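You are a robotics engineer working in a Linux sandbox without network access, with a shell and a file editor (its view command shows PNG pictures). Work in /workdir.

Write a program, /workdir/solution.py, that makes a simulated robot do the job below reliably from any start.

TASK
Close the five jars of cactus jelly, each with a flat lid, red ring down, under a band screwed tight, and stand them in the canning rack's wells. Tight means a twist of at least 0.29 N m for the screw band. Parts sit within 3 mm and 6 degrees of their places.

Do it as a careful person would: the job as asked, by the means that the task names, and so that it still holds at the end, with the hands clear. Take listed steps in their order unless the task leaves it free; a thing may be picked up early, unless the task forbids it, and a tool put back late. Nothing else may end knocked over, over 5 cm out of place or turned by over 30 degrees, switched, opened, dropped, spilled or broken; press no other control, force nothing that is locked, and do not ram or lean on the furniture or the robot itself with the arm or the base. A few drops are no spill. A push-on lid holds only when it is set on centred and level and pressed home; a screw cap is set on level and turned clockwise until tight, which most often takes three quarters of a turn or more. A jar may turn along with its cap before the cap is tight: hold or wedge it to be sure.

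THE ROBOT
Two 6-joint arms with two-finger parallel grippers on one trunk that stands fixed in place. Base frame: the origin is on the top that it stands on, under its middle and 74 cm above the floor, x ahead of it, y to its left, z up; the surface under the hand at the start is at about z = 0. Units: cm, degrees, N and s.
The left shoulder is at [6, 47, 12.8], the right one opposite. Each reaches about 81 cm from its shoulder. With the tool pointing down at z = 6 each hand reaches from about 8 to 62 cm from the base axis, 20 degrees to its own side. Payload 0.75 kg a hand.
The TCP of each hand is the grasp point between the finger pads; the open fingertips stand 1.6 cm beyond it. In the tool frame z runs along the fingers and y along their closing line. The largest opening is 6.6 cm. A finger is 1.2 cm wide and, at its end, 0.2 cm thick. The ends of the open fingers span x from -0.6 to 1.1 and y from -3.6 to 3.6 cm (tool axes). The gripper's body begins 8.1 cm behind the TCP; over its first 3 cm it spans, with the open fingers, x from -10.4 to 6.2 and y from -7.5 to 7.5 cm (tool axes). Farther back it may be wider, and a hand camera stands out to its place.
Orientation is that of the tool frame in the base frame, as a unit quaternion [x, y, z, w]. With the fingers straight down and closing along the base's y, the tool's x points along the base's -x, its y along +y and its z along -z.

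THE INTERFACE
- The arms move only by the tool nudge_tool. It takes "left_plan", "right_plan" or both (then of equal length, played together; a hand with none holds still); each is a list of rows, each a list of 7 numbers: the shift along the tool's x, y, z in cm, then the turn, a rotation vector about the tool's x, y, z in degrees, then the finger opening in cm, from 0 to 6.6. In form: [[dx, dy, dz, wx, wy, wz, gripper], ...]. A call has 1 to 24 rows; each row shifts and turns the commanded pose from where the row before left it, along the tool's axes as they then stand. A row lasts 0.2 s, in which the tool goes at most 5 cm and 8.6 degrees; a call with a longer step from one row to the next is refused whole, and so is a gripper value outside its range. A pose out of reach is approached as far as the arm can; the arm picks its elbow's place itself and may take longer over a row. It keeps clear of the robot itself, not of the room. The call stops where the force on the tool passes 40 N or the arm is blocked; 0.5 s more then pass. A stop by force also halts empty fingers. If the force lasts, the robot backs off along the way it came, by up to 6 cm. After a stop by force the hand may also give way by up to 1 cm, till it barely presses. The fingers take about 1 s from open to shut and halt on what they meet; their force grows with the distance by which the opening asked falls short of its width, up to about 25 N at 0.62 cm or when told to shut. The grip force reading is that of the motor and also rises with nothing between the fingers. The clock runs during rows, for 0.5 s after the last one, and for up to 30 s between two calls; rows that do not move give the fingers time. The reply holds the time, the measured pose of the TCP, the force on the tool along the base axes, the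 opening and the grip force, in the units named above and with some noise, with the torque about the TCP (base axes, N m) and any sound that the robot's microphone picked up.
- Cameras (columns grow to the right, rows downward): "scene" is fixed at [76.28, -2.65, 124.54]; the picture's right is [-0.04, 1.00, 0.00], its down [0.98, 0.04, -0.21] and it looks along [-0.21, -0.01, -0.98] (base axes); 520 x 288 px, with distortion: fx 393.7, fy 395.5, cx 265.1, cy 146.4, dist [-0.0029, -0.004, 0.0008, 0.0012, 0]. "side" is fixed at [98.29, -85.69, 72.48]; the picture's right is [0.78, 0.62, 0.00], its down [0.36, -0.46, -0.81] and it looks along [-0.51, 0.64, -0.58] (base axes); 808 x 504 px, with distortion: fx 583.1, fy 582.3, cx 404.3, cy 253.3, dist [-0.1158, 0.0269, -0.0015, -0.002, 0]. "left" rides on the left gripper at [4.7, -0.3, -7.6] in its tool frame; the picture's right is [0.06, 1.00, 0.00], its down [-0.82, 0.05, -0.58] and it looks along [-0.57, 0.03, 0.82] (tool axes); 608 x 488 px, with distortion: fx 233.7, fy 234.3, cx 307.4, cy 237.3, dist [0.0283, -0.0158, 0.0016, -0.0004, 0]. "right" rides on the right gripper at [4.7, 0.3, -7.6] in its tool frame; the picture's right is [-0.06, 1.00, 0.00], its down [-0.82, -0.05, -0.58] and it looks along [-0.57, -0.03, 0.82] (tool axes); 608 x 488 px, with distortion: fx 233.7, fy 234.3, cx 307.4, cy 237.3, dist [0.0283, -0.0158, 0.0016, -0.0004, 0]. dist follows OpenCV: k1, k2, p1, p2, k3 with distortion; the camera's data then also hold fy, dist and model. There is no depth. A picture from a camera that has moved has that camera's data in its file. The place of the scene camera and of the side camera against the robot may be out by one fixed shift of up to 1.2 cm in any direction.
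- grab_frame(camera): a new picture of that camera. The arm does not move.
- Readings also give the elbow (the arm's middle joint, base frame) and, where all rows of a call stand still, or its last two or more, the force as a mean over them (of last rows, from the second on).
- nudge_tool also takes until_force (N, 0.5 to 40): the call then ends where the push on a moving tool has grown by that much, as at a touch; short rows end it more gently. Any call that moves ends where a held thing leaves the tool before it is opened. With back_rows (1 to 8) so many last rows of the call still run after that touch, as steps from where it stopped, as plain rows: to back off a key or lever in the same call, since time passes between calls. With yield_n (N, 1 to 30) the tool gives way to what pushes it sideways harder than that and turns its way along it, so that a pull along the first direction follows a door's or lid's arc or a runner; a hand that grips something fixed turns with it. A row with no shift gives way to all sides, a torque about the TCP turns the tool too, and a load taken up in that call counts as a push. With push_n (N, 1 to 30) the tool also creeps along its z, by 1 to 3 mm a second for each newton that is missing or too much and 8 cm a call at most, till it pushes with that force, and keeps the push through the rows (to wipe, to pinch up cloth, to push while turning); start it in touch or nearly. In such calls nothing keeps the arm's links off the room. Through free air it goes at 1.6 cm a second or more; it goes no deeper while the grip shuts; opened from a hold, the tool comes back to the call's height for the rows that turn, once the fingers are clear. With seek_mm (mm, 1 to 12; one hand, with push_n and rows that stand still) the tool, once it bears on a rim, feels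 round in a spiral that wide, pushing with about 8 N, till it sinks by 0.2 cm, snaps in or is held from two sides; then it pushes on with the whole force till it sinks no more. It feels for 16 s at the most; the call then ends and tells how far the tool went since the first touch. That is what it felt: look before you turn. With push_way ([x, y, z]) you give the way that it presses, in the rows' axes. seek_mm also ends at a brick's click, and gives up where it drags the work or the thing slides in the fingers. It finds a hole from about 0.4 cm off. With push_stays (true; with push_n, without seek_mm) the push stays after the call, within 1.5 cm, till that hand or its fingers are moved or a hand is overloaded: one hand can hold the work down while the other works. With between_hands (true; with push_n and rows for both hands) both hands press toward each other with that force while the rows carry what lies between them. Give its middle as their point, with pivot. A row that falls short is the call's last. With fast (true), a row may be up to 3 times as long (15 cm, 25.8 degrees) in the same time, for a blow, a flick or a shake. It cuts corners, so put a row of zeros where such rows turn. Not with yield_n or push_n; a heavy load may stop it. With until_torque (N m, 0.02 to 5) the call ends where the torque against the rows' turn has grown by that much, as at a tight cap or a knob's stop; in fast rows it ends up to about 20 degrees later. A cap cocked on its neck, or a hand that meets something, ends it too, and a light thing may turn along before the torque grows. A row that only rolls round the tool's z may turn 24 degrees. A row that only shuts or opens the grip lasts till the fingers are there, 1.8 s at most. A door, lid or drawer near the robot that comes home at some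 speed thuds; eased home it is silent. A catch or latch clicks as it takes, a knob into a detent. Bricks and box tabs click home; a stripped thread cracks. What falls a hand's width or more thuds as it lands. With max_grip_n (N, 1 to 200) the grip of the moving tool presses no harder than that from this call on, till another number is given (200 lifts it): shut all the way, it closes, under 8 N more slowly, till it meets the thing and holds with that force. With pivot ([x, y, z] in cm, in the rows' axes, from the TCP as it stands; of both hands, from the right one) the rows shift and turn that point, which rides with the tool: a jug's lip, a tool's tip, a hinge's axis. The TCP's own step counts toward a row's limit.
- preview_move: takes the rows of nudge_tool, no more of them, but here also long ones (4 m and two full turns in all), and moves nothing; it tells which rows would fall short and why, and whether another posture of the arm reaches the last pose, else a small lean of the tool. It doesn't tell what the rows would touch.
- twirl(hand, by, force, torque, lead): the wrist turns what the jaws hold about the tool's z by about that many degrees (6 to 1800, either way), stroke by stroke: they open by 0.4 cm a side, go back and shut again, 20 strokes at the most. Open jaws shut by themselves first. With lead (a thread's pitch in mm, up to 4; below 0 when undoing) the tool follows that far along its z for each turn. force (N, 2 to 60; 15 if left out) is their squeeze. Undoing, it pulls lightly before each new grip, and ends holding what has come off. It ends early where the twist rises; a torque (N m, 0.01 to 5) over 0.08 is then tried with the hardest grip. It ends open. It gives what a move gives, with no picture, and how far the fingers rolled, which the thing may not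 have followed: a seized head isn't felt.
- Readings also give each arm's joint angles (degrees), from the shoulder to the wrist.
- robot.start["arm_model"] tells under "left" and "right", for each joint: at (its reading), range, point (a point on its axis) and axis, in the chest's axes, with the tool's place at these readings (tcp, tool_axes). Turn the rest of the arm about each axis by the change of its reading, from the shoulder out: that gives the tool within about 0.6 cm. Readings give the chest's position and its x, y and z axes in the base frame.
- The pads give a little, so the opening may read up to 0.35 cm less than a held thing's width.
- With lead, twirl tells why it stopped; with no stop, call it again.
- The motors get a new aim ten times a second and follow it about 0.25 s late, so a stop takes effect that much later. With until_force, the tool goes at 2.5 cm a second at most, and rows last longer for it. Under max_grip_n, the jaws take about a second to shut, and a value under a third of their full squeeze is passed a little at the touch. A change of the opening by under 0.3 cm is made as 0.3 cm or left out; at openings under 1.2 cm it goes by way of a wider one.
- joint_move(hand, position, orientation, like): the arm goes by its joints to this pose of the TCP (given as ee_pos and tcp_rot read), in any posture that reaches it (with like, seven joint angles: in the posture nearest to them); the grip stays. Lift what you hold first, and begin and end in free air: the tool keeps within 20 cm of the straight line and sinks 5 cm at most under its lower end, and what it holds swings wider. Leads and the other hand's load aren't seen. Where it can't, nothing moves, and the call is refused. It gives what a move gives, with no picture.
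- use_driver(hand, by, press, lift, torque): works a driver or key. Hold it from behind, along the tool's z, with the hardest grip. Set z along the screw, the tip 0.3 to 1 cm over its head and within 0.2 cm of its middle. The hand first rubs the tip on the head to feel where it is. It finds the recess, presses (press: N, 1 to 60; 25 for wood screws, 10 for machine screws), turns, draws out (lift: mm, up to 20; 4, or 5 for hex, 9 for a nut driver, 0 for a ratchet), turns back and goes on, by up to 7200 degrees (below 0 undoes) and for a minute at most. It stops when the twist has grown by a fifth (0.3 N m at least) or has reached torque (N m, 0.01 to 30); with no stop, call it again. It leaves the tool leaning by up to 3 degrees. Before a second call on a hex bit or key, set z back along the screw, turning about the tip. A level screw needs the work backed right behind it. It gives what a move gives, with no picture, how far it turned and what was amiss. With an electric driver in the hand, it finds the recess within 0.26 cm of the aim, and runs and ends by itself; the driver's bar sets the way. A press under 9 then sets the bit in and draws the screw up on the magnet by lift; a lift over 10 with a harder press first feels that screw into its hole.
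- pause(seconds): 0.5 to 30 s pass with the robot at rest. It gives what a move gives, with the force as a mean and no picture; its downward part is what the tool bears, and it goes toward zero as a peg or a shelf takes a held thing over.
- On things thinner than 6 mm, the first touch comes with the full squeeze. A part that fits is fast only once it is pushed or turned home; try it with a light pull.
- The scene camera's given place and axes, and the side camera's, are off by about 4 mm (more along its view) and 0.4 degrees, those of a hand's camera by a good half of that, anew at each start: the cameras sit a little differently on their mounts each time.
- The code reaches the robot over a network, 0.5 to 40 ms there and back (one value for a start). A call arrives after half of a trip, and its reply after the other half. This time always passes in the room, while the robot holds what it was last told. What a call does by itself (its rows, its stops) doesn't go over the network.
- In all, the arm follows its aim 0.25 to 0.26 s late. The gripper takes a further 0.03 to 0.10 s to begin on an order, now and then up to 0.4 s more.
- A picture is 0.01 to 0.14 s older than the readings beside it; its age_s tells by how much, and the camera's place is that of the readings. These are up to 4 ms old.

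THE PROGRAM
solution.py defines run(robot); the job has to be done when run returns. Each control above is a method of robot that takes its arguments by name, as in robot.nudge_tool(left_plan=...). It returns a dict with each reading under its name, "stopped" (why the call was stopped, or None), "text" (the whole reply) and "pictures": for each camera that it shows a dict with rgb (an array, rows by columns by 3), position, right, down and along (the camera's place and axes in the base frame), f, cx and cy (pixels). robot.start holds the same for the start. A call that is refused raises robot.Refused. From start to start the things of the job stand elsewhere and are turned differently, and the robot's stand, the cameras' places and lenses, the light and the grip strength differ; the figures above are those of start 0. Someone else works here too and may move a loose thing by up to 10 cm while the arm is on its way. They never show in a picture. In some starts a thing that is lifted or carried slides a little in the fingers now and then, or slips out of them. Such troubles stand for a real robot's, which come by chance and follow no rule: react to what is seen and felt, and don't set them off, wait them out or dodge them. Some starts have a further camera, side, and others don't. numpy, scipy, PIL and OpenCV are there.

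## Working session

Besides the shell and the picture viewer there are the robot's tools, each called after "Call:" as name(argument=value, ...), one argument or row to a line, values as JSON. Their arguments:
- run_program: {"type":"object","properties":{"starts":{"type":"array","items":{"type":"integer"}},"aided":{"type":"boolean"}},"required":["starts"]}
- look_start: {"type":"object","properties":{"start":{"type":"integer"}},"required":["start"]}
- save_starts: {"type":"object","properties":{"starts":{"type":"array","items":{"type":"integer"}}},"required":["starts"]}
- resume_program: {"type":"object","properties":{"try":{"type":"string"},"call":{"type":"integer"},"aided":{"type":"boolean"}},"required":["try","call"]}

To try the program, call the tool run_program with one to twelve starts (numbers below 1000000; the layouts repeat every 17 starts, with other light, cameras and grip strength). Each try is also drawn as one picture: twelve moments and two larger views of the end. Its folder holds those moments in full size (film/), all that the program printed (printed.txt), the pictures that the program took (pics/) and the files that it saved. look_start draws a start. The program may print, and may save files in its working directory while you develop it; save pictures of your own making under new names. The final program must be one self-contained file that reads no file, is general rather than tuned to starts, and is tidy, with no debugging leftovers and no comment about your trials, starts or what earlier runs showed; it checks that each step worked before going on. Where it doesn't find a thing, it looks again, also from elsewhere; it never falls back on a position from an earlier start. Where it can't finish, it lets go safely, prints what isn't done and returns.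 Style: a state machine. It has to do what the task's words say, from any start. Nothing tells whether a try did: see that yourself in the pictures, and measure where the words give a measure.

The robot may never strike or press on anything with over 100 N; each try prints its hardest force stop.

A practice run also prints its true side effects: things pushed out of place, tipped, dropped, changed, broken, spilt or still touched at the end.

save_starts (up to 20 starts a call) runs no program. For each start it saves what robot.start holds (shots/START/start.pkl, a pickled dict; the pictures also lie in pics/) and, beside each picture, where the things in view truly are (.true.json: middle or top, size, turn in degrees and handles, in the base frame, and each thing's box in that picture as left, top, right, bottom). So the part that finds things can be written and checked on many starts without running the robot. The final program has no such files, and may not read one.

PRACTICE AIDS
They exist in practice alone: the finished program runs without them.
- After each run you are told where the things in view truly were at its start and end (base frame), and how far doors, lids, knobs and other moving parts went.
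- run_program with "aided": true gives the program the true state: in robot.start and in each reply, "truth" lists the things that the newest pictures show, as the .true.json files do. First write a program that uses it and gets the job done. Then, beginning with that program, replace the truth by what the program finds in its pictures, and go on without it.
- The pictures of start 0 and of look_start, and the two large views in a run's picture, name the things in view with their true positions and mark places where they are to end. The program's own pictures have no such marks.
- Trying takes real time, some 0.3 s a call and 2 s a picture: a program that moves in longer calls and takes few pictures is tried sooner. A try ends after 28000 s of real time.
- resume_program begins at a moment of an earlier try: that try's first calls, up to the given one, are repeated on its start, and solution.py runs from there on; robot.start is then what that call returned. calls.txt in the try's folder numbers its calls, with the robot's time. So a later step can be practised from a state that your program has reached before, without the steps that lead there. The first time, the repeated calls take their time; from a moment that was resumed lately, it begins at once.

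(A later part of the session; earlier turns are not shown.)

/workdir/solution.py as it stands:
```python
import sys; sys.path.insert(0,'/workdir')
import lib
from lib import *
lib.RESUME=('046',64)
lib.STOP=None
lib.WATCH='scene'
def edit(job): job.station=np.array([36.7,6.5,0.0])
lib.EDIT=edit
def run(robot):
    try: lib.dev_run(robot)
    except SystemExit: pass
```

```bash
cd /workdir && wc -l src/*.py && cat dv.sh && cat src/a_base.py src/b_vision.py
```

```text
   90 src/a_base.py
  340 src/b_vision.py
  381 src/c_arm.py
   52 src/d_find.py
  156 src/e_room.py
  603 src/f_job.py
   51 src/z_dev.py
 1673 total
#!/bin/bash
# dv.sh [resume-run call] [STOP] [extra code] : writes the development stub
cat > /workdir/solution.py <<EOT
import sys; sys.path.insert(0,'/workdir')
import lib
from lib import *
lib.RESUME=$([ -n "$1" ] && [ "$1" != - ] && echo "('$1',$2)" || echo None)
lib.STOP=${3:-None}
$4
def run(robot):
    try: lib.dev_run(robot)
    except SystemExit: pass
EOT
import itertools
from functools import cache, partial

import cv2
import numpy as np
from scipy.optimize import least_squares
from scipy.spatial.transform import Rotation

RADIAN = np.pi / 180
UP = np.array([0.0, 0.0, 1.0])
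EX, EY = np.array([1.0, 0.0, 0.0]), np.array([0.0, 1.0, 0.0])


# ---------------------------------------------------------------- geometry

def unit(v):
    return v / np.maximum(np.linalg.norm(v, axis=-1, keepdims=True), 1e-9)


def size(v):
    return float(np.linalg.norm(v))


def cross(a, b):
    return a[..., [1, 2, 0]] * b[..., [2, 0, 1]] - a[..., [2, 0, 1]] * b[..., [1, 2, 0]]


def turn(axis, degrees):
    x, y, z = axis
    skew = np.array([[0, -z, y], [z, 0, -x], [-y, x, 0]], float)
    a = np.radians(degrees)
    return np.eye(3) + np.sin(a) * skew + (1 - np.cos(a)) * skew @ skew


def to_matrix(vector):
    return turn(unit(np.asarray(vector, float)), size(vector))


def to_vector(matrix):
    return Rotation.from_matrix(matrix).as_rotvec(degrees=True)


def angle_between(a, b):
    return float(np.degrees(np.arctan2(size(cross(a, b)), np.dot(a, b))))


def swing(a, b):
    """The shortest rotation that takes direction a to direction b."""
    return turn(unit(cross(a, b)), angle_between(a, b))


def heading(degrees):
    return turn(UP, degrees)[:, 0]


def bearing(v):
    return float(np.degrees(np.arctan2(v[1], v[0])))


def wrap(degrees):
    return (degrees + 180.0) % 360.0 - 180.0


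def at_height(p, z):
    return np.array([p[0], p[1], z], float)


def apart(a, b):
    """Distance seen from above."""
    return size(np.asarray(a)[:2] - np.asarray(b)[:2])


def attitude(yaw, pitch=0.0, roll=0.0):
    """Tool axes: fingers down, swung toward the heading yaw by pitch, rolled about themselves."""
    return turn(UP, yaw) @ turn(EY, 180.0 - pitch) @ turn(UP, roll)


def spokes(normal, count):
    a = unit(cross(normal, EY if abs(normal[1]) < 0.9 else EX))
    t = np.linspace(0, 2 * np.pi, count, endpoint=False)[:, None]
    return np.cos(t) * a + np.sin(t) * cross(normal, a)


def box(xs, ys, zs, step=2.5):
    """Points that fill a box."""
    return np.array(list(itertools.product(*(np.linspace(a, b, int(np.ceil(abs(b - a) / step)) + 1) for a, b in (xs, ys, zs)))))


class Trouble(Exception):
    """A step did not work as it should."""

# ---------------------------------------------------------------- pictures

GREY, RED, GOLD = range(3)
ALL, NEAR, FAR, WALL = 0, 1, -1, 2

# Radius and height of each kind of part.
BULK = {"lid": (3.36, 0.3), "band": (3.7, 1.65), "jar": (3.4, 9.6), "closed jar": (3.7, 10.02), "rack": (12.3, 3.85)}

# The edges of each part, from the middle of its top: radius, height, rounding (of a wall: its length),
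# the side of the part that shows it, channel, sign of the outward step.
EDGES = {
    "lid": [(3.36, -0.03, 0.0, ALL, GREY, 0), (2.86, 0.0, 0.0, ALL, GREY, 0), (2.57, -0.08, 0.0, ALL, GREY, 0),
            (1.22, -0.08, 0.0, ALL, GREY, 0), (0.97, -0.06, 0.0, ALL, GREY, 0)],
    "band": [(2.81, 0.0, 0.0, ALL, GREY, 0), (2.80, -0.05, 0.0, NEAR, GOLD, 1),
             (3.29, -0.17, 0.30, FAR, GOLD, -1), (3.53, -1.42, 0.10, NEAR, GOLD, -1)],
    "jar": [(2.82, 0.0, 0.0, NEAR, RED, -1), (2.83, -0.70, 0.0, FAR, RED, -1),
            (3.20, -0.54, 0.0, NEAR, GREY, 0), (3.20, 0.0, 0.0, FAR, GREY, 0)],
    "closed jar": [(3.55, -1.65, 0.0, NEAR, GOLD, 0), (3.29, -0.30, 0.30, NEAR, GOLD, 0),
                   (3.55, -0.4, 1.0, WALL, GOLD, -1), (3.39, -4.0, 5.0, WALL, GREY, 0), (3.1, -4.0, 5.0, WALL, RED, -1)],
    "well": [(3.75, 0.0, 0.18, ALL, GREY, 0), (3.75, 0.0, -0.18, ALL, GREY, 0)],
}

# A finger in the tool frame, y counted outward from its pad.
TIP_Z, TIP_FRONT, TIP_BACK, TIP_THICK = 1.56, -0.09, 0.88, 0.21
FRONT_EDGE, BACK_EDGE = np.array([-1.09, 0.30, -3.0]), np.array([0.30, 0.64, -1.5])


class Shot:
    """A picture and the pose of its camera."""

    def __init__(self, picture):
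        self.image = np.asarray(picture["rgb"], np.float32)
        self.origin = np.array(picture["position"], float)
        u, _, v = np.linalg.svd(np.array([picture["right"], picture["down"], picture["along"]], float))
        self.axes = u @ v
        self.focal = np.array([picture["f"], picture.get("fy", picture["f"])], float)
        self.middle = np.array([picture["cx"], picture["cy"]], float)
        self.dist = np.array(picture.get("dist", [0.0] * 5), float)
        self.clear = np.zeros(self.image.shape[:2], np.uint8)
        self.clear[3:-3, 3:-3] = 1
        self.slope_cache = {}

    def move(self, shift, rotation):
        self.origin = rotation @ self.origin + shift
        self.axes = self.axes @ rotation.T

    def project(self, points):
        q = (np.asarray(points, float) - self.origin) @ self.axes.T
        depth = np.maximum(q[..., 2], 0.05)
        x, y = q[..., 0] / depth, q[..., 1] / depth
        r = np.minimum(x * x + y * y, 3.0)
        k1, k2, p1, p2, k3 = self.dist
        gain = 1 + r * (k1 + r * (k2 + r * k3))
        bent = [x * gain + 2 * p1 * x * y + p2 * (r + 2 * x * x), y * gain + p1 * (r + 2 * y * y) + 2 * p2 * x * y]
        return np.stack(bent, -1) * self.focal + self.middle

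    def ray(self, pixels):
        lens = np.array([[self.focal[0], 0, self.middle[0]], [0, self.focal[1], self.middle[1]], [0, 0, 1]])
        q = cv2.undistortPoints(np.asarray(pixels, float).reshape(-1, 1, 2), lens, self.dist).reshape(-1, 2)
        return unit(np.c_[q, np.ones(len(q))] @ self.axes)

    def depth(self, point):
        return float((point - self.origin) @ self.axes[2])

    @staticmethod
    def pick(layer, pixels, mode=cv2.INTER_LINEAR):
        grid = np.asarray(pixels, np.float32)
        grid = grid if grid.ndim == 3 else grid.reshape(-1, 1, 2)
        return cv2.remap(layer, grid, None, mode).reshape(np.shape(pixels)[:-1] + layer.shape[2:])

    def shows(self, pixels):
        return self.pick(self.clear, pixels, cv2.INTER_NEAREST) > 0

    def colours(self, points):
        pixels = self.project(points)
        return self.pick(self.image, pixels)[self.shows(pixels)]

    def slopes(self, channel, blur):
        """The channel's gradient, along columns and along rows."""
        if (channel, blur) not in self.slope_cache:
            image = cv2.GaussianBlur(self.image, (0, 0), blur)
            r, g, b = np.moveaxis(image, 2, 0)
            if channel == GREY:
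                layer = np.dstack([90 * np.log((r + g + b) / 3 + 50), 260 * (r - b) / (r + b + 60)])
            elif channel == RED:
                layer = 150 * (r - g) / (r + g + 30)
            else:
                layer = 200 * ((r + g) / 2 - b) / ((r + g) / 2 + b + 40)
            gain = max(1.0, blur) / 8
            self.slope_cache[channel, blur] = [cv2.Sobel(layer, -1, i, 1 - i) * gain for i in (1, 0)]
        return self.slope_cache[channel, blur]

    def edge_strength(self, pixels, outward, channel, sign, blur):
        """How sharply the channel steps across an edge at these pixels (points by samples)."""
        gx, gy = (self.pick(layer, pixels) for layer in self.slopes(channel, blur))
        nx, ny = outward[:, None, 0].astype(np.float32), outward[:, None, 1].astype(np.float32)
        if channel == GREY:
            nx, ny = nx[..., None], ny[..., None]
        across, along = gx * nx + gy * ny, gx * ny - gy * nx
        if channel == GREY:
            return np.linalg.norm(across, axis=-1) - 0.7 * np.linalg.norm(along, axis=-1)
        return (sign * across if sign else np.abs(across)) - 0.7 * np.abs(along)

    def hide(self, points, margin=0):
        """Marks the outline of these points as not to be read."""
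        hull = cv2.convexHull(np.clip(self.project(points), -4000, 4000).astype(np.int32))
        cv2.fillConvexPoly(self.clear, hull, 0)
        if margin:
            cv2.polylines(self.clear, [hull], True, 0, 2 * margin)

    def hide_fingers(self, position, axes, opening):
        front, back = np.array([TIP_FRONT, 0, TIP_Z]), np.array([TIP_BACK, 0, TIP_Z])
        outer = back + [0, TIP_THICK, 0]
        blade = [front, back, outer, front + 2.4 * FRONT_EDGE, outer + 3.2 * BACK_EDGE, [-2.0, 3.0, -5.6]]
        root = list(itertools.product((-2.0, 2.35), (0.75, 4.4), (-3.3, -6.5)))
        for part, side in itertools.product((blade, root), (1, -1)):
            self.hide(position + ((np.array(part) + [0, opening / 2, 0]) * [1, side, 1]) @ axes.T, 4)
        palm = np.array(list(itertools.product((-8.0, -1.5), (-6.0, 6.0), (-6.3, -7.5))))
        self.hide(position + palm @ axes.T)


def best_along(strength, steps):
    """For each row of samples, where its peak lies, and how high it is."""
    rows = np.arange(len(strength))
    i = np.clip(strength.argmax(1), 1, len(steps) - 2)
    before, peak, after = strength[rows, i - 1], strength[rows, i], strength[rows, i + 1]
    bend = np.minimum(before - 2 * peak + after, -1e-6)
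    where = steps[i] + np.clip(0.5 * (before - after) / bend, -1, 1) * (steps[1] - steps[0])
    return where, np.where((peak >= before) & (peak >= after), peak, 0.0)


def finger_edges(opening):
    """Points on the fingers' outline as the hand camera sees it, and the way it runs there."""
    front, back = np.array([TIP_FRONT, opening / 2, TIP_Z]), np.array([TIP_BACK, opening / 2, TIP_Z])
    long, short = np.linspace(0.12, 1, 10)[:, None], np.linspace(0.2, 0.8, 6)[:, None]
    points = np.vstack([back + [0, TIP_THICK, 0] + long * BACK_EDGE, back + short * (front - back),
                        front + long * FRONT_EDGE])
    ways = np.vstack([0 * long + BACK_EDGE, 0 * short + back - front, 0 * long - FRONT_EDGE])
    return np.vstack([points, points * [1, -1, 1]]), np.vstack([ways, ways * [-1, 1, -1]])


def camera_error(shot, opening, guess):
    """How far a hand camera truly sits from its given place, told by the fingers. The shot is in tool axes."""
    points, ways = finger_edges(opening)
    light = cv2.GaussianBlur(np.log(shot.image.mean(2) + 30), (0, 0), 0.7)
    shift = np.array(guess, float)
    for span in (14, 9, 5, 3, 2):
        pixels = shot.project(points - shift)
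        along = unit(shot.project(points - shift + 0.01 * ways) - pixels)
        outward = np.c_[along[:, 1], -along[:, 0]]
        steps = np.arange(-span, span + 0.1, 0.5)
        line = pixels[:, None] + steps[:, None] * outward[:, None]
        rise = shot.pick(light, line + 0.5 * outward[:, None]) - shot.pick(light, line - 0.5 * outward[:, None])
        where, height = best_along(np.sign(rise.sum()) * rise, steps)
        found, good = pixels + where[:, None] * outward, height > 0.05

        def misfit(x):
            return np.r_[np.sum((shot.project(points - x) - found) * outward, 1)[good], x]

        shift = least_squares(misfit, shift, loss="cauchy", f_scale=span / 4).x
    return shift, float(np.sum(np.abs(misfit(shift)[:-3]) < 0.8) / len(points))


class Part:
    """A round part: the middle of its top, its axis, and how well it fitted the picture that it was seen in."""

    def __init__(self, kind, centre, normal=UP, quality=0.0, shown=0.0):
        self.kind, self.centre, self.normal = kind, np.array(centre, float), np.array(normal, float)
        self.quality, self.shown = quality, shown

    @property
    def lean(self):
        return angle_between(self.normal, UP)

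    @property
    def foot(self):
        return self.centre - BULK[self.kind][1] * self.normal

    def moved(self, shift, rotation):
        return Part(self.kind, rotation @ self.centre + shift, rotation @ self.normal, self.quality, self.shown)

    def outline(self):
        radius, height = BULK[self.kind]
        levels = np.linspace(self.centre, self.foot, int(height / 3) + 2)
        return (levels[:, None] + radius * spokes(self.normal, 16)).reshape(-1, 3)

    def distance(self, points):
        radius, height = BULK[self.kind]
        along = (points - self.centre) @ self.normal
        out = np.linalg.norm(points - self.centre - along[:, None] * self.normal, axis=1) - radius
        return beyond(np.c_[out, np.abs(along + height / 2) - height / 2])


def beyond(excess):
    """The distance from a solid, given how far points lie beyond each pair of its faces."""
    return np.linalg.norm(np.maximum(excess, 0), axis=1) + np.minimum(excess.max(1), 0)


def edge_points(shot, edge, centre, normal, count):
    radius, height, rounding, side = edge[:4]
    if side == WALL:
        toward = cross(cross(normal, shot.origin - centre), normal)
        angle = np.degrees(np.arccos(min(radius / size(toward), 1)))
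        out = np.repeat([turn(normal, sign * angle) @ unit(toward) for sign in (1, -1)], int(count * rounding / 20) + 3, 0)
        heights = np.tile(np.linspace(height, height - rounding, len(out) // 2), 2)[:, None]
        along = np.sign(cross(out, toward) @ normal)[:, None] * normal
        return centre + heights * normal + radius * out, along, np.full(len(out), angle > 30)
    out = spokes(normal, count)
    along = cross(normal, out)
    points = centre + height * normal + radius * out
    sight = unit(shot.origin - points)
    if rounding:
        points = points + rounding * unit(cross(along, sight)) * np.sign(sight @ normal)[:, None]
    facing = np.sum(out * sight, 1)
    return points, along, np.ones(count, bool) if side == ALL else side * facing > 0


def edge_pixels(shot, edge, centre, normal, count):
    points, along, facing = edge_points(shot, edge, centre, normal, count)
    pixels = shot.project(points)
    way = unit(shot.project(points + 0.01 * along) - pixels)
    outward = np.c_[way[:, 1], -way[:, 0]]
    return points, pixels, outward * np.sign(np.sum(outward * (pixels - pixels.mean(0)))), facing


def slide_search(shot, edges, centre, normal, reach, deep):
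    """Slides the part's edges over the picture, by up to reach cm across and deep cm in depth."""
    depth = shot.depth(centre)
    span = max(2.0, reach * shot.focal[0] / depth)
    step = max(1.0, span / 14)
    blur = 0.8 if step < 1.3 else 1.4 if step < 2.4 else 2.2
    grid = np.arange(-span, span + 0.01, step)
    shifts = np.array([s for s in itertools.product(grid, grid) if np.hypot(*s) <= span + 0.01], np.float32)
    growth = max(edge[0] for edge in edges) * shot.focal[0] / depth * deep / depth
    pivot, best = shot.project(centre), (-1.0, None, None)
    drawn = [edge_pixels(shot, edge, centre, normal, int(14 * edge[0]) + 4) for edge in edges]
    for scale in 1 + np.linspace(-1, 1, 2 * int(np.ceil(growth / step)) + 1) * deep / depth:
        total, count, whole = 0.0, 0.0, 0
        for edge, (_, pixels, outward, facing) in zip(edges, drawn):
            if facing.any():
                at = (pivot + (pixels[facing] - pivot) * scale).astype(np.float32)[:, None] + shifts
                strength = np.maximum(shot.edge_strength(at, outward[facing], *edge[4:], blur), 0)
                shown = shot.shows(at)
                total = total + np.sum(shown * strength / (strength + 4), 0)
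                count, whole = count + shown.sum(0), whole + facing.sum()
        score = total / (count + 0.25 * whole + 1e-6)
        if score.max() > best[0]:
            best = (score.max(), shifts[score.argmax()], scale)
    ray = shot.ray(pivot + best[1])[0]
    return shot.origin + ray * depth / best[2] / (ray @ shot.axes[2])


def find_edges(shot, edges, centre, normal, span):
    """Points of the part's edges in view: place, outward way in the picture, the real edge's offset, its strength."""
    steps, found, whole = np.arange(-span - 0.5, span + 0.6, 0.5), [], 0
    for edge in edges:
        points, pixels, outward, facing = edge_pixels(shot, edge, centre, normal, int(26 * edge[0]) + 4)
        strength = shot.edge_strength(pixels[:, None] + steps[:, None] * outward[:, None], outward, *edge[4:], 0.8)
        found.append(np.column_stack([points, outward, *best_along(strength, steps)])[facing & shot.shows(pixels)])
        whole += facing.sum()
    shot.edge_ids = np.concatenate([[i] * len(f) for i, f in enumerate(found)])  # DEV
    found = np.vstack(found)
    return found[:, :3], found[:, 3:5], found[:, 5], found[:, 6], len(found) / whole


def locate(shot, kind, centre, normal=UP, reach=1.0, deep=0.5, lean=3.0):
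    """Fits a part near a guess; reach, deep (cm) and lean (degrees) tell how far off the guess may be."""
    edges, centre, normal = EDGES[kind], np.array(centre, float), unit(np.array(normal, float))
    if shot.depth(centre) < 4:
        return Part(kind, centre, normal)
    guess, sight, tips, slack = centre, unit(centre - shot.origin), spokes(normal, 4)[:2], max(deep, 0.05)
    while reach > 0.12:
        centre = slide_search(shot, edges, centre, normal, reach, deep)
        reach, deep = reach / 4, deep / 2
    prior = np.vstack([np.r_[0.4 * sight / slack, 0, 0], np.eye(5)[3:] * 1.5 / lean, np.eye(5)[:3] * 0.3])
    for span in (2.5, 2.5, 2.0, 1.5, 1.5):
        points, outward, offset, strength, shown = find_edges(shot, edges, centre, normal, span)
        if np.sum(strength > 1.2) < 15:
            return Part(kind, centre, normal, 0.0, shown)
        pixels = shot.project(points)
        moves = np.sum((shot.project(points + 0.01 * np.eye(3)[:, None]) - pixels) * outward, 2).T / 0.01
        arms = (points - centre) * RADIAN
        rows = np.c_[moves, (arms @ normal)[:, None] * (moves @ tips.T) - (arms @ tips.T) * (moves @ normal)[:, None]]
        drift = np.r_[prior[:3] @ np.r_[guess - centre, -(tips @ normal) / RADIAN], 0, 0, 0]
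        sure, x = np.where(strength > 1.2, np.abs(strength) / (np.abs(strength) + 3), 0), np.zeros(5)
        for scale in np.array([4, 2, 1, 1, 1]) * span / 4:
            weighted = rows.T * sure / (1 + ((rows @ x - offset) / scale) ** 2)
            x = np.linalg.solve(weighted @ rows + prior.T @ prior, weighted @ offset + prior.T @ drift)
        centre, normal = centre + x[:3], unit(normal + RADIAN * x[3:] @ tips)
    return Part(kind, centre, normal, np.mean((sure > 0) & (np.abs(rows @ x - offset) < 0.7)), shown)


def draw(shot, kind, seen, canvas, zoom=1, corner=(0, 0), colour=(0, 255, 0)):  # DEV
    for edge in EDGES[kind]:  # DEV
        _, pixels, _, facing = edge_pixels(shot, edge, seen.centre, seen.normal, 40)  # DEV
        for p in ((pixels - corner + 0.5) * zoom - 0.5)[facing & shot.shows(pixels)]:  # DEV
            cv2.circle(canvas, (int(p[0] * 16), int(p[1] * 16)), 12, colour, -1, 8, 4)  # DEV


def ground_plan(shot, height, reach, scale=5):
    """The picture laid out on a level plane round the camera's foot: the plane's points and their pixels."""
    steps = np.arange(-reach, reach, 1 / scale)
    x, y = np.meshgrid(steps + shot.origin[0], steps + shot.origin[1], indexing="ij")
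    points = np.dstack([x, y, np.full_like(x, height)])
    pixels = shot.project(points)
    pixels[unit(points - shot.origin) @ shot.axes[2] < 0.52] = -10
    return points, pixels


def round_things(shot, height, reach, most=14):
    """Where rings about as wide as a jar's mouth show, if they lie at this height."""
    points, pixels = ground_plan(shot, height, reach)
    shown = cv2.erode(shot.shows(pixels).astype(np.float32), np.ones((3, 3)))
    r, g, b = np.moveaxis(cv2.GaussianBlur(shot.pick(shot.image, pixels), (0, 0), 0.7), 2, 0)
    tensor = 0
    for layer in (90 * np.log((r + g + b) / 3 + 50), 260 * (r - b) / (r + b + 60), 150 * (r - g) / (r + g + 30)):
        tensor = tensor + (cv2.Sobel(layer, -1, 1, 0) + 1j * cv2.Sobel(layer, -1, 0, 1)) ** 2 / 64
    tensor = shown * tensor / (np.abs(tensor) + 9)
    steps = np.arange(-22, 23) / 5
    offset = steps + 1j * steps[:, None]
    ring = np.exp(-((np.abs(offset) - 3.1) / 0.6) ** 2).astype(np.float32)
    radial = (ring * np.exp(2j * np.angle(offset))).astype(np.complex64)
    score = sum(cv2.filter2D(np.ascontiguousarray(part(tensor), np.float32), -1, part(radial).copy()) for part in (np.real, np.imag))
    score = score / (0.7 * cv2.filter2D(shown, -1, ring) + 0.3 * ring.sum())
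    peaks = (score == cv2.dilate(score, np.ones((21, 21)))) & (score > 0.2)
    order = np.argsort(-score[peaks])[:most]
    return points[peaks][order], score[peaks][order]


def colour_shares(shot, centre, normal, radii):
    """The shares of red, gold and grey on circles round a point."""
    colours = shot.colours(centre + np.multiply.outer(radii, spokes(normal, 36)).reshape(-1, 3))
    if len(colours) < 10:
        return 0.0, 0.0, 0.0
    r, g, b = colours.T + 4
    red = (g < 0.55 * r) & (b > 0.75 * g)
    gold = (b < 0.56 * g) & (g > 0.6 * r)
    grey = np.minimum(b, g) > 0.72 * r
    return red.mean(), gold.mean(), grey.mean()
```

```bash
cd /workdir && cat src/c_arm.py
```

```text
# ---------------------------------------------------------------- the arms

OPEN = 6.6
JOINTS = [0, 1, 3, 4, 5, 6]
BACKLASH = np.array([0.25, 0.2, 0.56, 0.1, 0.16, 0.33])
SOFTNESS = np.array([0.23, 0.23, 0.25, 0.0, 0.0, 0.0])  # degrees per N m
# How far off the readings may be: joint zeros (degrees), the arm's foot, the tool's place (cm) and its turn.
ERROR_SPREAD = np.array([0.01, 1.0, 1.0, 3.0, 3.0, 3.0, 0.01, 0.01, 0.5, 0.3, 0.3, 0.3, 0.4, 0.4, 0.4])


# The hand's bulk in the tool frame: rail, mount, camera and wrist, and one finger counted from its pad.
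PALM = np.vstack([box((-2.5, 2.5), (-7.5, 7.5), (-8.1, -11.1)), box((-10.4, -6.0), (-2.2, 2.2), (-8.0, -12.0)),
                  box((3.2, 6.2), (-1.8, 1.8), (-7.6, -11.0)), box((-2.5, 2.5), (-2.5, 2.5), (-11.1, -22.5))])
FINGER = np.vstack([box((-2.0, 2.35), (0.75, 4.3), (-3.3, -6.5)), box((-1.1, 1.5), (0.3, 1.5), (-1.0, -1.4)),
                    box((TIP_FRONT, TIP_BACK), (0.0, TIP_THICK), (TIP_Z - 0.1, TIP_Z))])
# The links' undersides, from their joints: toward the next joint, along the joint's axis, and up.
UPPER_ARM = np.vstack([box((12.0, 30.0), (-2.2, 2.2), (-1.4, -1.4), 1.2), box((28.3, 28.3), (-4.7, 4.7), (-7.6, -1.4), 1.2)]) @ turn(EY, 11.3)
FOREARM = np.vstack([box((0.0, 6.0), (-5.1, 5.1), (-1.7, -1.7), 1.5), box((7.5, 30.0), (-2.4, 2.4), (-2.2, -2.2), 1.6)])
CORNER, PAD = np.array([TIP_FRONT, 0.0, TIP_Z]), np.array([0.4, 0.0, TIP_Z])
BERTH = 2.0  # the room that the arms like to keep round them


class Link:
    """The robot and its newest readings."""

    def __init__(self, robot):
        self.robot, self.reading = robot, robot.start
        self.count = 0  # DEV
        self.truth = robot.start.get("truth")  # DEV

    def call(self, name, **arguments):
        self.count += 1  # DEV
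        try:
            reply = getattr(self.robot, name)(**arguments)
        except self.robot.Refused as refusal:
            raise Trouble(f"the robot refused a call ({refusal})") from refusal
        if "left_ee_pos" in reply:
            self.reading = reply
        self.truth = reply.get("truth") or self.truth  # DEV
        return reply


class Linkage:
    """An arm's kinematics, and the errors of its readings as far as its camera has shown them."""

    def __init__(self, start, hand):
        model, chest, origin = start["arm_model"][hand], np.array(start["chest axes"]).T, start["chest position"]
        self.zero, self.limits = np.array(model["at"])[JOINTS], np.array(model["range"])[JOINTS]
        self.points = np.array(model["point"])[JOINTS] @ chest.T + origin
        self.axes = unit(np.array(model["axis"])[JOINTS] @ chest.T)
        u, _, v = np.linalg.svd(chest @ np.array(model["tool_axes"]).T)
        self.tool = chest @ model["tcp"] + origin, u @ v
        self.error = np.zeros(len(ERROR_SPREAD))
        self.sightings = []

    def chain(self, q):
        """The tool's pose as it is read at these angles, and each joint's place and axis."""
        rotation, shift, points, axes = np.eye(3), np.zeros(3), [], []
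        for point, axis, angle in zip(self.points, self.axes, q - self.zero):
            points.append(rotation @ point + shift)
            axes.append(rotation @ axis)
            joint = turn(axis, angle)
            rotation, shift = rotation @ joint, shift + rotation @ (point - joint @ point)
        return rotation @ self.tool[0] + shift, rotation @ self.tool[1], np.array(points), np.array(axes)

    def true_chain(self, q):
        p, r, points, axes = self.chain(q + self.error[:6])
        foot, shift, twist = self.error[6:].reshape(3, 3)
        return p + foot + r @ shift, r @ to_matrix(twist), points + foot, axes

    @staticmethod
    def jacobian(point, points, axes):
        return np.vstack([cross(axes, point - points).T * RADIAN, axes.T])

    def angles(self, reading, hand):
        """The joint angles, refined by the finer readings of the tool and the elbow."""
        rough = np.array(reading[hand + "_joint angles"])[JOINTS]
        p, r, points, axes = self.chain(rough)
        elbow = self.jacobian(points[2], points, axes)[:3] * [1, 1, 0, 0, 0, 0]
        seen = Rotation.from_quat(reading[hand + "_tcp_rot"]).as_matrix()
        misfit = np.r_[reading[hand + "_ee_pos"] - p, to_vector(seen @ r.T), reading[hand + "_elbow"] - points[2]]
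        weight = 1 / np.repeat([0.01, 0.04, 0.015, 0.04, 0.04], 3)
        rows = np.vstack([self.jacobian(p, points, axes), elbow, np.eye(6)]) * weight[:, None]
        return rough + np.linalg.lstsq(rows, np.r_[misfit, np.zeros(6)] * weight, rcond=None)[0]

    def solve(self, p, r, q, point=np.zeros(3)):
        """Angles near q for a true pose, and the miss. With a straight wrist it may turn round the tool's point."""
        q, goal = np.array(q, float), p + r @ point
        weight = np.array([50, 50, 50, 5, 5, 0.5])
        for _ in range(40):
            at, axes_now, points, axes = self.true_chain(q)
            at = at + axes_now @ point
            misfit = np.r_[goal - at, to_vector(r @ axes_now.T)]
            calm = np.eye(6)[3] * max(np.cos(q[4] * RADIAN), 0) ** 16 / 6
            rows = np.vstack([self.jacobian(at, points, axes) * weight[:, None], calm, 0.02 * np.eye(6)])
            step = np.linalg.lstsq(rows, np.r_[misfit * weight, -calm @ q, np.zeros(6)], rcond=None)[0]
            q = np.clip(q + step / max(1, np.abs(step).max() / 15), *(self.limits + [3, -3]).T)
            if np.abs(step).max() < 0.005:
                break
        return q, size(misfit * [1, 1, 1, 0.1, 0.1, 0.02])

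    def calibrate(self):
        """Finds the errors under which all sightings of each part agree, with level tops at their usual heights."""
        heights = dict(sighting[1:3] for sighting in self.sightings)
        keys, count, places = list(heights), len(self.error), {}
        for slack in (10.0, 4.0, 2.0, 2.0, 2.0):
            chains = {q: self.true_chain(np.array(q)) for q in {sighting[0] for sighting in self.sightings}}
            basis, rows, misfits = np.eye(count + 3 * len(keys)), [], []
            for q, key, _, eye, centre, normal in self.sightings:
                p, r, points, axes = chains[q]
                at, up, sight, column = p + r @ centre, r @ normal, r @ (centre - eye), count + 3 * keys.index(key)
                row, weight = np.zeros((5, len(basis))), np.eye(5) / 0.05
                row[:3, :count] = np.c_[self.jacobian(at, points, axes)[:3], np.eye(3), r, cross(r.T, at - p).T * RADIAN]
                row[3:, :count] = np.c_[cross(axes, up).T, np.zeros((3, 6)), cross(r.T, up).T][:2] * RADIAN
                row[:3, column:column + 3] = -np.eye(3)
                far = max(size(sight), 15)
                weight[:3, :3] = np.vstack([spokes(unit(sight), 4)[:2] / (0.0025 * far), unit(sight) / (0.0007 * far ** 2)])
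                rows.append(weight @ row)
                misfits.append(weight @ np.r_[places.setdefault(key, at) - at, -up[:2]])
            rows = np.vstack([*rows, basis[count + 2::3] / 0.1])
            misfits = np.concatenate([*misfits, [(heights[key] - places[key][2]) / 0.1 for key in keys]])
            weighted, prior = rows.T / (1 + (misfits / slack) ** 2), basis[:count] / ERROR_SPREAD[:, None]
            step = np.linalg.solve(weighted @ rows + prior.T @ prior, weighted @ misfits - prior.T @ (self.error / ERROR_SPREAD))
            self.error = self.error + step[:count]
            places = {key: places[key] + shift for key, shift in zip(keys, step[count:].reshape(-1, 3))}
        self.fitness = np.median(np.abs(misfits[:5 * len(self.sightings)].reshape(-1, 5)), 0)  # DEV
        return places


class Arm:
    """Moves one hand by true poses, making up for the joints' friction, and takes its pictures."""

    def __init__(self, link, hand, room):
        start = link.robot.start
        self.link, self.hand, self.room, self.model = link, hand, room, Linkage(start, hand)
        self.shoulder, self.opening, self.load, self.held = self.model.points[1], OPEN, 0.0, None
        self.known, self.camera_errors, self.astray = (None, None), [], False
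        self.restart()
        p, r = self.model.chain(self.q)[:2]
        mounted = Shot(start["pictures"][hand])
        mounted.move(-r.T @ p, r.T)
        self.mount = mounted.origin, mounted.axes

    def read(self, name):
        return np.array(self.link.reading[f"{self.hand}_{name}"])

    @property
    def q(self):
        if self.known[0] is not self.link.reading:
            self.known = self.link.reading, self.model.angles(self.link.reading, self.hand)
        return self.known[1]

    @property
    def pose(self):
        return self.model.true_chain(self.q)[:2]

    @property
    def width(self):
        return float(self.read("gripper_width"))

    @property
    def carried(self):
        return self.held.moved(*self.pose)

    def hold(self, part):
        p, r = self.pose
        self.held = part.moved(-r.T @ p, r.T)

    def restart(self):
        """After a stop the robot's command is where the tool stands."""
        self.command, self.bias, self.aim = self.model.chain(self.q)[:2], np.zeros(6), self.pose

    def facing(self, p):
        return bearing(np.asarray(p) - self.shoulder)

    def play(self, rows, **options):
        for first in range(0, len(rows), 24):
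            plan = [[float(v) for v in row] for row in rows[first:first + 24]]
            reply = self.link.call("nudge_tool", **{self.hand + "_plan": plan}, **options)
            self.astray = self.astray or any("out of reach" in name for name in reply)
            if any("out of reach" in name for name in reply): print("  !", self.link.count, [v for k, v in reply.items() if "reach" in k])  # DEV
            if reply["stopped"]: print("  ! stop", self.link.count, [l for l in reply["text"].split("\n") if l.startswith(self.hand + "_") and l[len(self.hand) + 1] in "ecg" or ":" not in l[:22]], len(plan))  # DEV
            if reply["stopped"]:
                self.restart()
                raise Trouble(reply["stopped"].split(";")[0])

    def send(self, commands):
        """Commands one set of joint angles after the other."""
        rows = []
        for command in commands:
            (p0, r0), (p, r) = self.command, self.model.chain(command)[:2]
            spin = to_vector(r0.T @ r)
            n = int(max(1, np.ceil(size(p - p0) / 4.9), np.ceil(size(spin) / 8.5)))
            rows += [[*((r0 @ to_matrix(spin * i / n)).T @ (p - p0) / n), *(spin / n), self.opening] for i in range(n)]
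            self.command = p, r
        self.play(rows)

    def lead(self, q, way, push=0.0):
        """How far the joints' command has to be ahead for them to move this way and push down with this force."""
        p, r, points, axes = self.model.chain(q)
        levers = [self.model.jacobian(at, points, axes)[2] / RADIAN / 100 for at in (p, points[2], points[4], p - 10 * r[:, 2])]
        torque = levers[0] * (self.load - push)
        burden = np.eye(6)[1] * (sum(levers[1:]) + 0.12 * torque)
        sag = 1.25 * burden + 0.9 * np.eye(6)[1] + SOFTNESS * torque * [1, 0.35, 1, 1, 1, 1]
        return self.bias + sag + way * (BACKLASH + 0.5 * np.abs(burden))

    def track(self, path, learn=True):
        """Follows joint angles; each joint is led by its backlash, in the way that it is moving."""
        path = np.vstack([self.q, path])
        ways = np.clip(np.diff(path, axis=0) * (len(path) - 1) / 0.06, -1, 1)
        commands = [q + self.lead(q, way) for q, way in zip(path, np.vstack([ways[0], ways]))]
        self.send(commands[int(len(ways) == 1):])
        if learn:
            miss = path[-1] - self.q
            self.bias = np.clip(self.bias + (abs(ways[-1]) > 0.9) * np.where(abs(miss) > 0.25, 0.8, 0.5) * miss, -2.5, 2.5)

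    def put(self, point, at, r=None, step=2.0, spin_step=6.0, exact=None, learn=True):
        """Takes a point of the tool straight to a place, and to within exact cm if that is given."""
        q, (p0, r0), r = self.q, self.pose, self.aim[1] if r is None else r
        spin, first, path = to_vector(r0.T @ r), p0 + r0 @ point, []
        n = int(max(1, np.ceil(size(at - first) / step), np.ceil(size(spin) / spin_step)))
        for share in np.arange(1, n + 1) / n:
            axes = r0 @ to_matrix(spin * share)
            q, miss = self.model.solve(first + share * (at - first) - axes @ point, axes, q, point)
            if miss > (0.4 if share == 1 else 2.0):
                raise Trouble(f"the {self.hand} hand does not reach {at.round()}")
            path.append(q)
        self.track(path, learn)
        self.aim = at - r @ point, r
        if exact:
            self.settle(point, exact)

    def shift(self, by, **options):
        self.put(PAD, self.aim[0] + self.aim[1] @ PAD + by, **options)

    def settle(self, point, exact):
        """Trims the pose with as few joints as will do, since each joint that moves lands a little off."""
        weight, before = 1 / np.repeat([0.03, 0.4], 3), np.inf
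        for _ in range(5):
            p, r, points, axes = self.model.true_chain(self.q)
            goal_p, goal_r = self.model.true_chain(self.model.solve(*self.aim, self.q, point)[0])[:2]
            misfit = np.r_[goal_p + goal_r @ point - p - r @ point, to_vector(goal_r @ r.T)]
            if size(misfit[:3]) < exact and size(misfit[3:]) < 1 or size(misfit[:3]) > max(0.3, 0.85 * before):
                return
            before, choices = size(misfit[:3]), []
            for base, shoulder, elbow, roll in itertools.product((0, 1), repeat=4):
                rows = self.model.jacobian(p + r @ point, points, axes) * weight[:, None] * [base, shoulder, elbow, 1, 1, roll]
                step = np.linalg.solve(rows.T @ rows + 0.3 * np.eye(6), rows.T @ (misfit * weight))
                cost = size(rows @ step - misfit * weight) ** 2 + size(0.08 * rows) ** 2 + 0.3 * step @ step
                choices.append((cost, step))
            self.track([self.q + min(choices, key=lambda choice: choice[0])[1]])

    def posture(self, point, at, r, near=None):
        """Joint angles, elbow up and not stretched, that put a point of the tool at a place; None if there are none."""
        if near is None:
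            base = self.model.zero[0] + self.model.axes[0, 2] * (self.facing(at) - self.facing(self.model.tool[0]))
            near = [base, 10, 80, 0, 90 - angle_between(r[:, 2], -UP), 0]
        q, miss = self.model.solve(at - r @ point, r, near, point)
        return q if miss < 0.25 and q[2] > 27 else None

    def bulk(self, q):
        """Points that fill the arm's links, the hand and what it holds."""
        p, r, points, axes = self.model.true_chain(q)
        finger = FINGER + [0, self.opening / 2, 0]
        tool = np.vstack([PALM, finger, finger * [1, -1, 1], *([self.held.outline()] if self.held else [])])
        links = [points[first] + shape @ np.array([way, axes[1], cross(way, axes[1])]) for first, shape, way in
                 ((1, UPPER_ARM, unit(points[2] - points[1])), (2, FOREARM, unit(points[4] - points[2])))]
        return np.vstack([p + tool @ r.T, *links])

    def room_at(self, q, spare=()):
        return -np.inf if q is None else self.room.distance(self.bulk(q), spare)

    def raised(self, q, level):
        """The posture lifted, and drawn in as far as it must be, till the hand is above a level."""
        (p, r), rise = self.model.true_chain(q)[:2], level - self.bulk(q)[:-len(UPPER_ARM) - len(FOREARM), 2].min()
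        for pull in (0.0, 0.3, 0.6, 1.0) if rise > 0 else ():
            lifted = self.posture(np.zeros(3), p + rise * (UP - pull * heading(self.facing(p))), r, q)
            if lifted is not None:
                return lifted
        return q

    def stages(self, q0, q1, step):
        """Into how many steps of this length the move between two postures falls."""
        (p0, r0), (p1, r1) = self.model.true_chain(q0)[:2], self.model.true_chain(q1)[:2]
        spin = max(size(to_vector(r0.T @ r1)), np.abs(q1 - q0).max())
        return int(np.ceil(max(size(p1 - p0) / step, spin / (1.8 * step))))

    def route(self, start, goal, spare):
        """The lowest way between two postures that has room, as the postures at its corners."""
        routes = []
        for level in (0.0, 5.0, 9.0, 13.5, 17.0, 22.0, 29.0):
            corners = [start, self.raised(start, level), self.raised(goal, level), goal]
            path = np.vstack([np.linspace(a, b, self.stages(a, b, 2.5) + 1) for a, b in zip(corners, corners[1:])])
            gaps = np.array([self.room_at(q, spare) for q in path])
            steps = 0.4 * np.arange(len(path)) - 0.6
            wanted = np.minimum(BERTH, np.minimum(gaps[0] + steps, gaps[-1] + steps[::-1]))
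            routes.append((np.min(gaps - wanted), corners))
            if routes[-1][0] >= 0:
                break
        spare_room, corners = max(routes, key=lambda route: route[0])
        if spare_room < 0: print("  ! tight route", self.hand, round(spare_room, 2))  # DEV
        if spare_room < -BERTH:
            raise Trouble(f"there is no free way for the {self.hand} arm")
        return corners

    def travel(self, point, at, r, spare=(), exact=None):
        """Takes a point of the tool to a place, round what is in the way, starting and stopping gently."""
        goal = self.posture(point, at, r)
        if goal is None:
            raise Trouble(f"the {self.hand} hand does not reach {at.round()}")
        if self.astray:
            self.astray = False
            self.link.call("joint_move", hand=self.hand, position=self.read("ee_pos").tolist(),
                           orientation=self.read("tcp_rot").tolist(), like=self.read("joint angles").tolist())
            self.restart()
        corners = self.route(self.q, goal, spare)
        for a, b in zip(corners, corners[1:]):
            count = self.stages(a, b, 2.0 if self.load else 3.5)
            stops = np.linspace(a, b, int(np.ceil(count / 19)) + 1)
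            for first, last in zip(stops, stops[1:]):
                speeds = np.r_[0.3, 0.7, np.ones(int(np.ceil(count / (len(stops) - 1))) - 1), 0.6, 0.25]
                self.track(first + np.outer(np.cumsum(speeds) / speeds.sum(), last - first))
        self.aim = at - r @ point, r
        if exact:
            self.settle(point, exact)

    def view(self, place, distance, pitch, roll=0.0, yaw=0.0, study_fingers=False):
        """A picture of a place from this distance; the hand leans out farther where it must."""
        point = np.array([4.7 - 0.14 * distance, 0.0, 0.99 * distance - 7.6])
        for more in range(0, 50, 7):
            r = attitude(self.facing(place) + yaw, pitch + more, roll)
            if self.room_at(self.posture(point, place, r)) > 0.5 * BERTH:
                self.travel(point, place, r)
                return self.look(study_fingers)
        raise Trouble(f"the {self.hand} camera gets no view of {place.round()}")

    def park(self):
        """Draws the hand back above the arm's own side of the top."""
        at = at_height(self.shoulder, 24.0) + 30.0 * EX
        if size(self.pose[0] - at) > 5:
            self.travel(PAD, at, attitude(0.0, 15.0))

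    def fingers(self, opening, force=200.0):
        if opening < OPEN or min(self.opening, self.width + 0.03) < OPEN:
            self.opening = opening
            self.play([[0, 0, 0, 0, 0, 0, opening]], max_grip_n=force)
        return self.width

    def let_go(self, opening=OPEN):
        self.held, self.load = None, 0.0
        self.fingers(opening)

    def look(self, study_fingers=False):
        """A picture of the hand camera, placed in the true frame."""
        shot = Shot(self.link.call("grab_frame", camera=self.hand)["pictures"][self.hand])
        r = shot.axes.T @ self.mount[1]
        p, (at, axes_now, points, axes) = shot.origin - r @ self.mount[0], self.model.chain(self.q)
        rows, drift = self.model.jacobian(at, points, axes), np.r_[p - at, to_vector(r @ axes_now.T)]
        shot.q = self.q + np.linalg.solve(rows.T @ rows + 0.01 * np.eye(6), rows.T @ drift)
        shot.origin, shot.axes = self.mount
        if study_fingers:
            self.camera_errors.append(camera_error(shot, self.width, np.zeros(3)))
        best = sorted(self.camera_errors, key=lambda error: -error[1])[:5]
        shot.origin = shot.origin + (np.median([error[0] for error in best], 0) if best else 0)
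        shot.hide_fingers(np.zeros(3), np.eye(3), self.width)
        shot.tool = np.zeros(3), np.eye(3)
        self.place(shot)
        keep(self, shot)  # DEV
        return shot

    def place(self, shot):
        """Puts a shot where the newest calibration has it."""
        (p0, r0), (p, r) = shot.tool, self.model.true_chain(shot.q)[:2]
        shot.move(p - r @ r0.T @ p0, r @ r0.T)
        shot.tool = p, r

    def note(self, shot, key, height, seen):
        p, r = shot.tool
        self.model.sightings.append((tuple(shot.q), key, height, (shot.origin - p) @ r, (seen.centre - p) @ r, seen.normal @ r))
```

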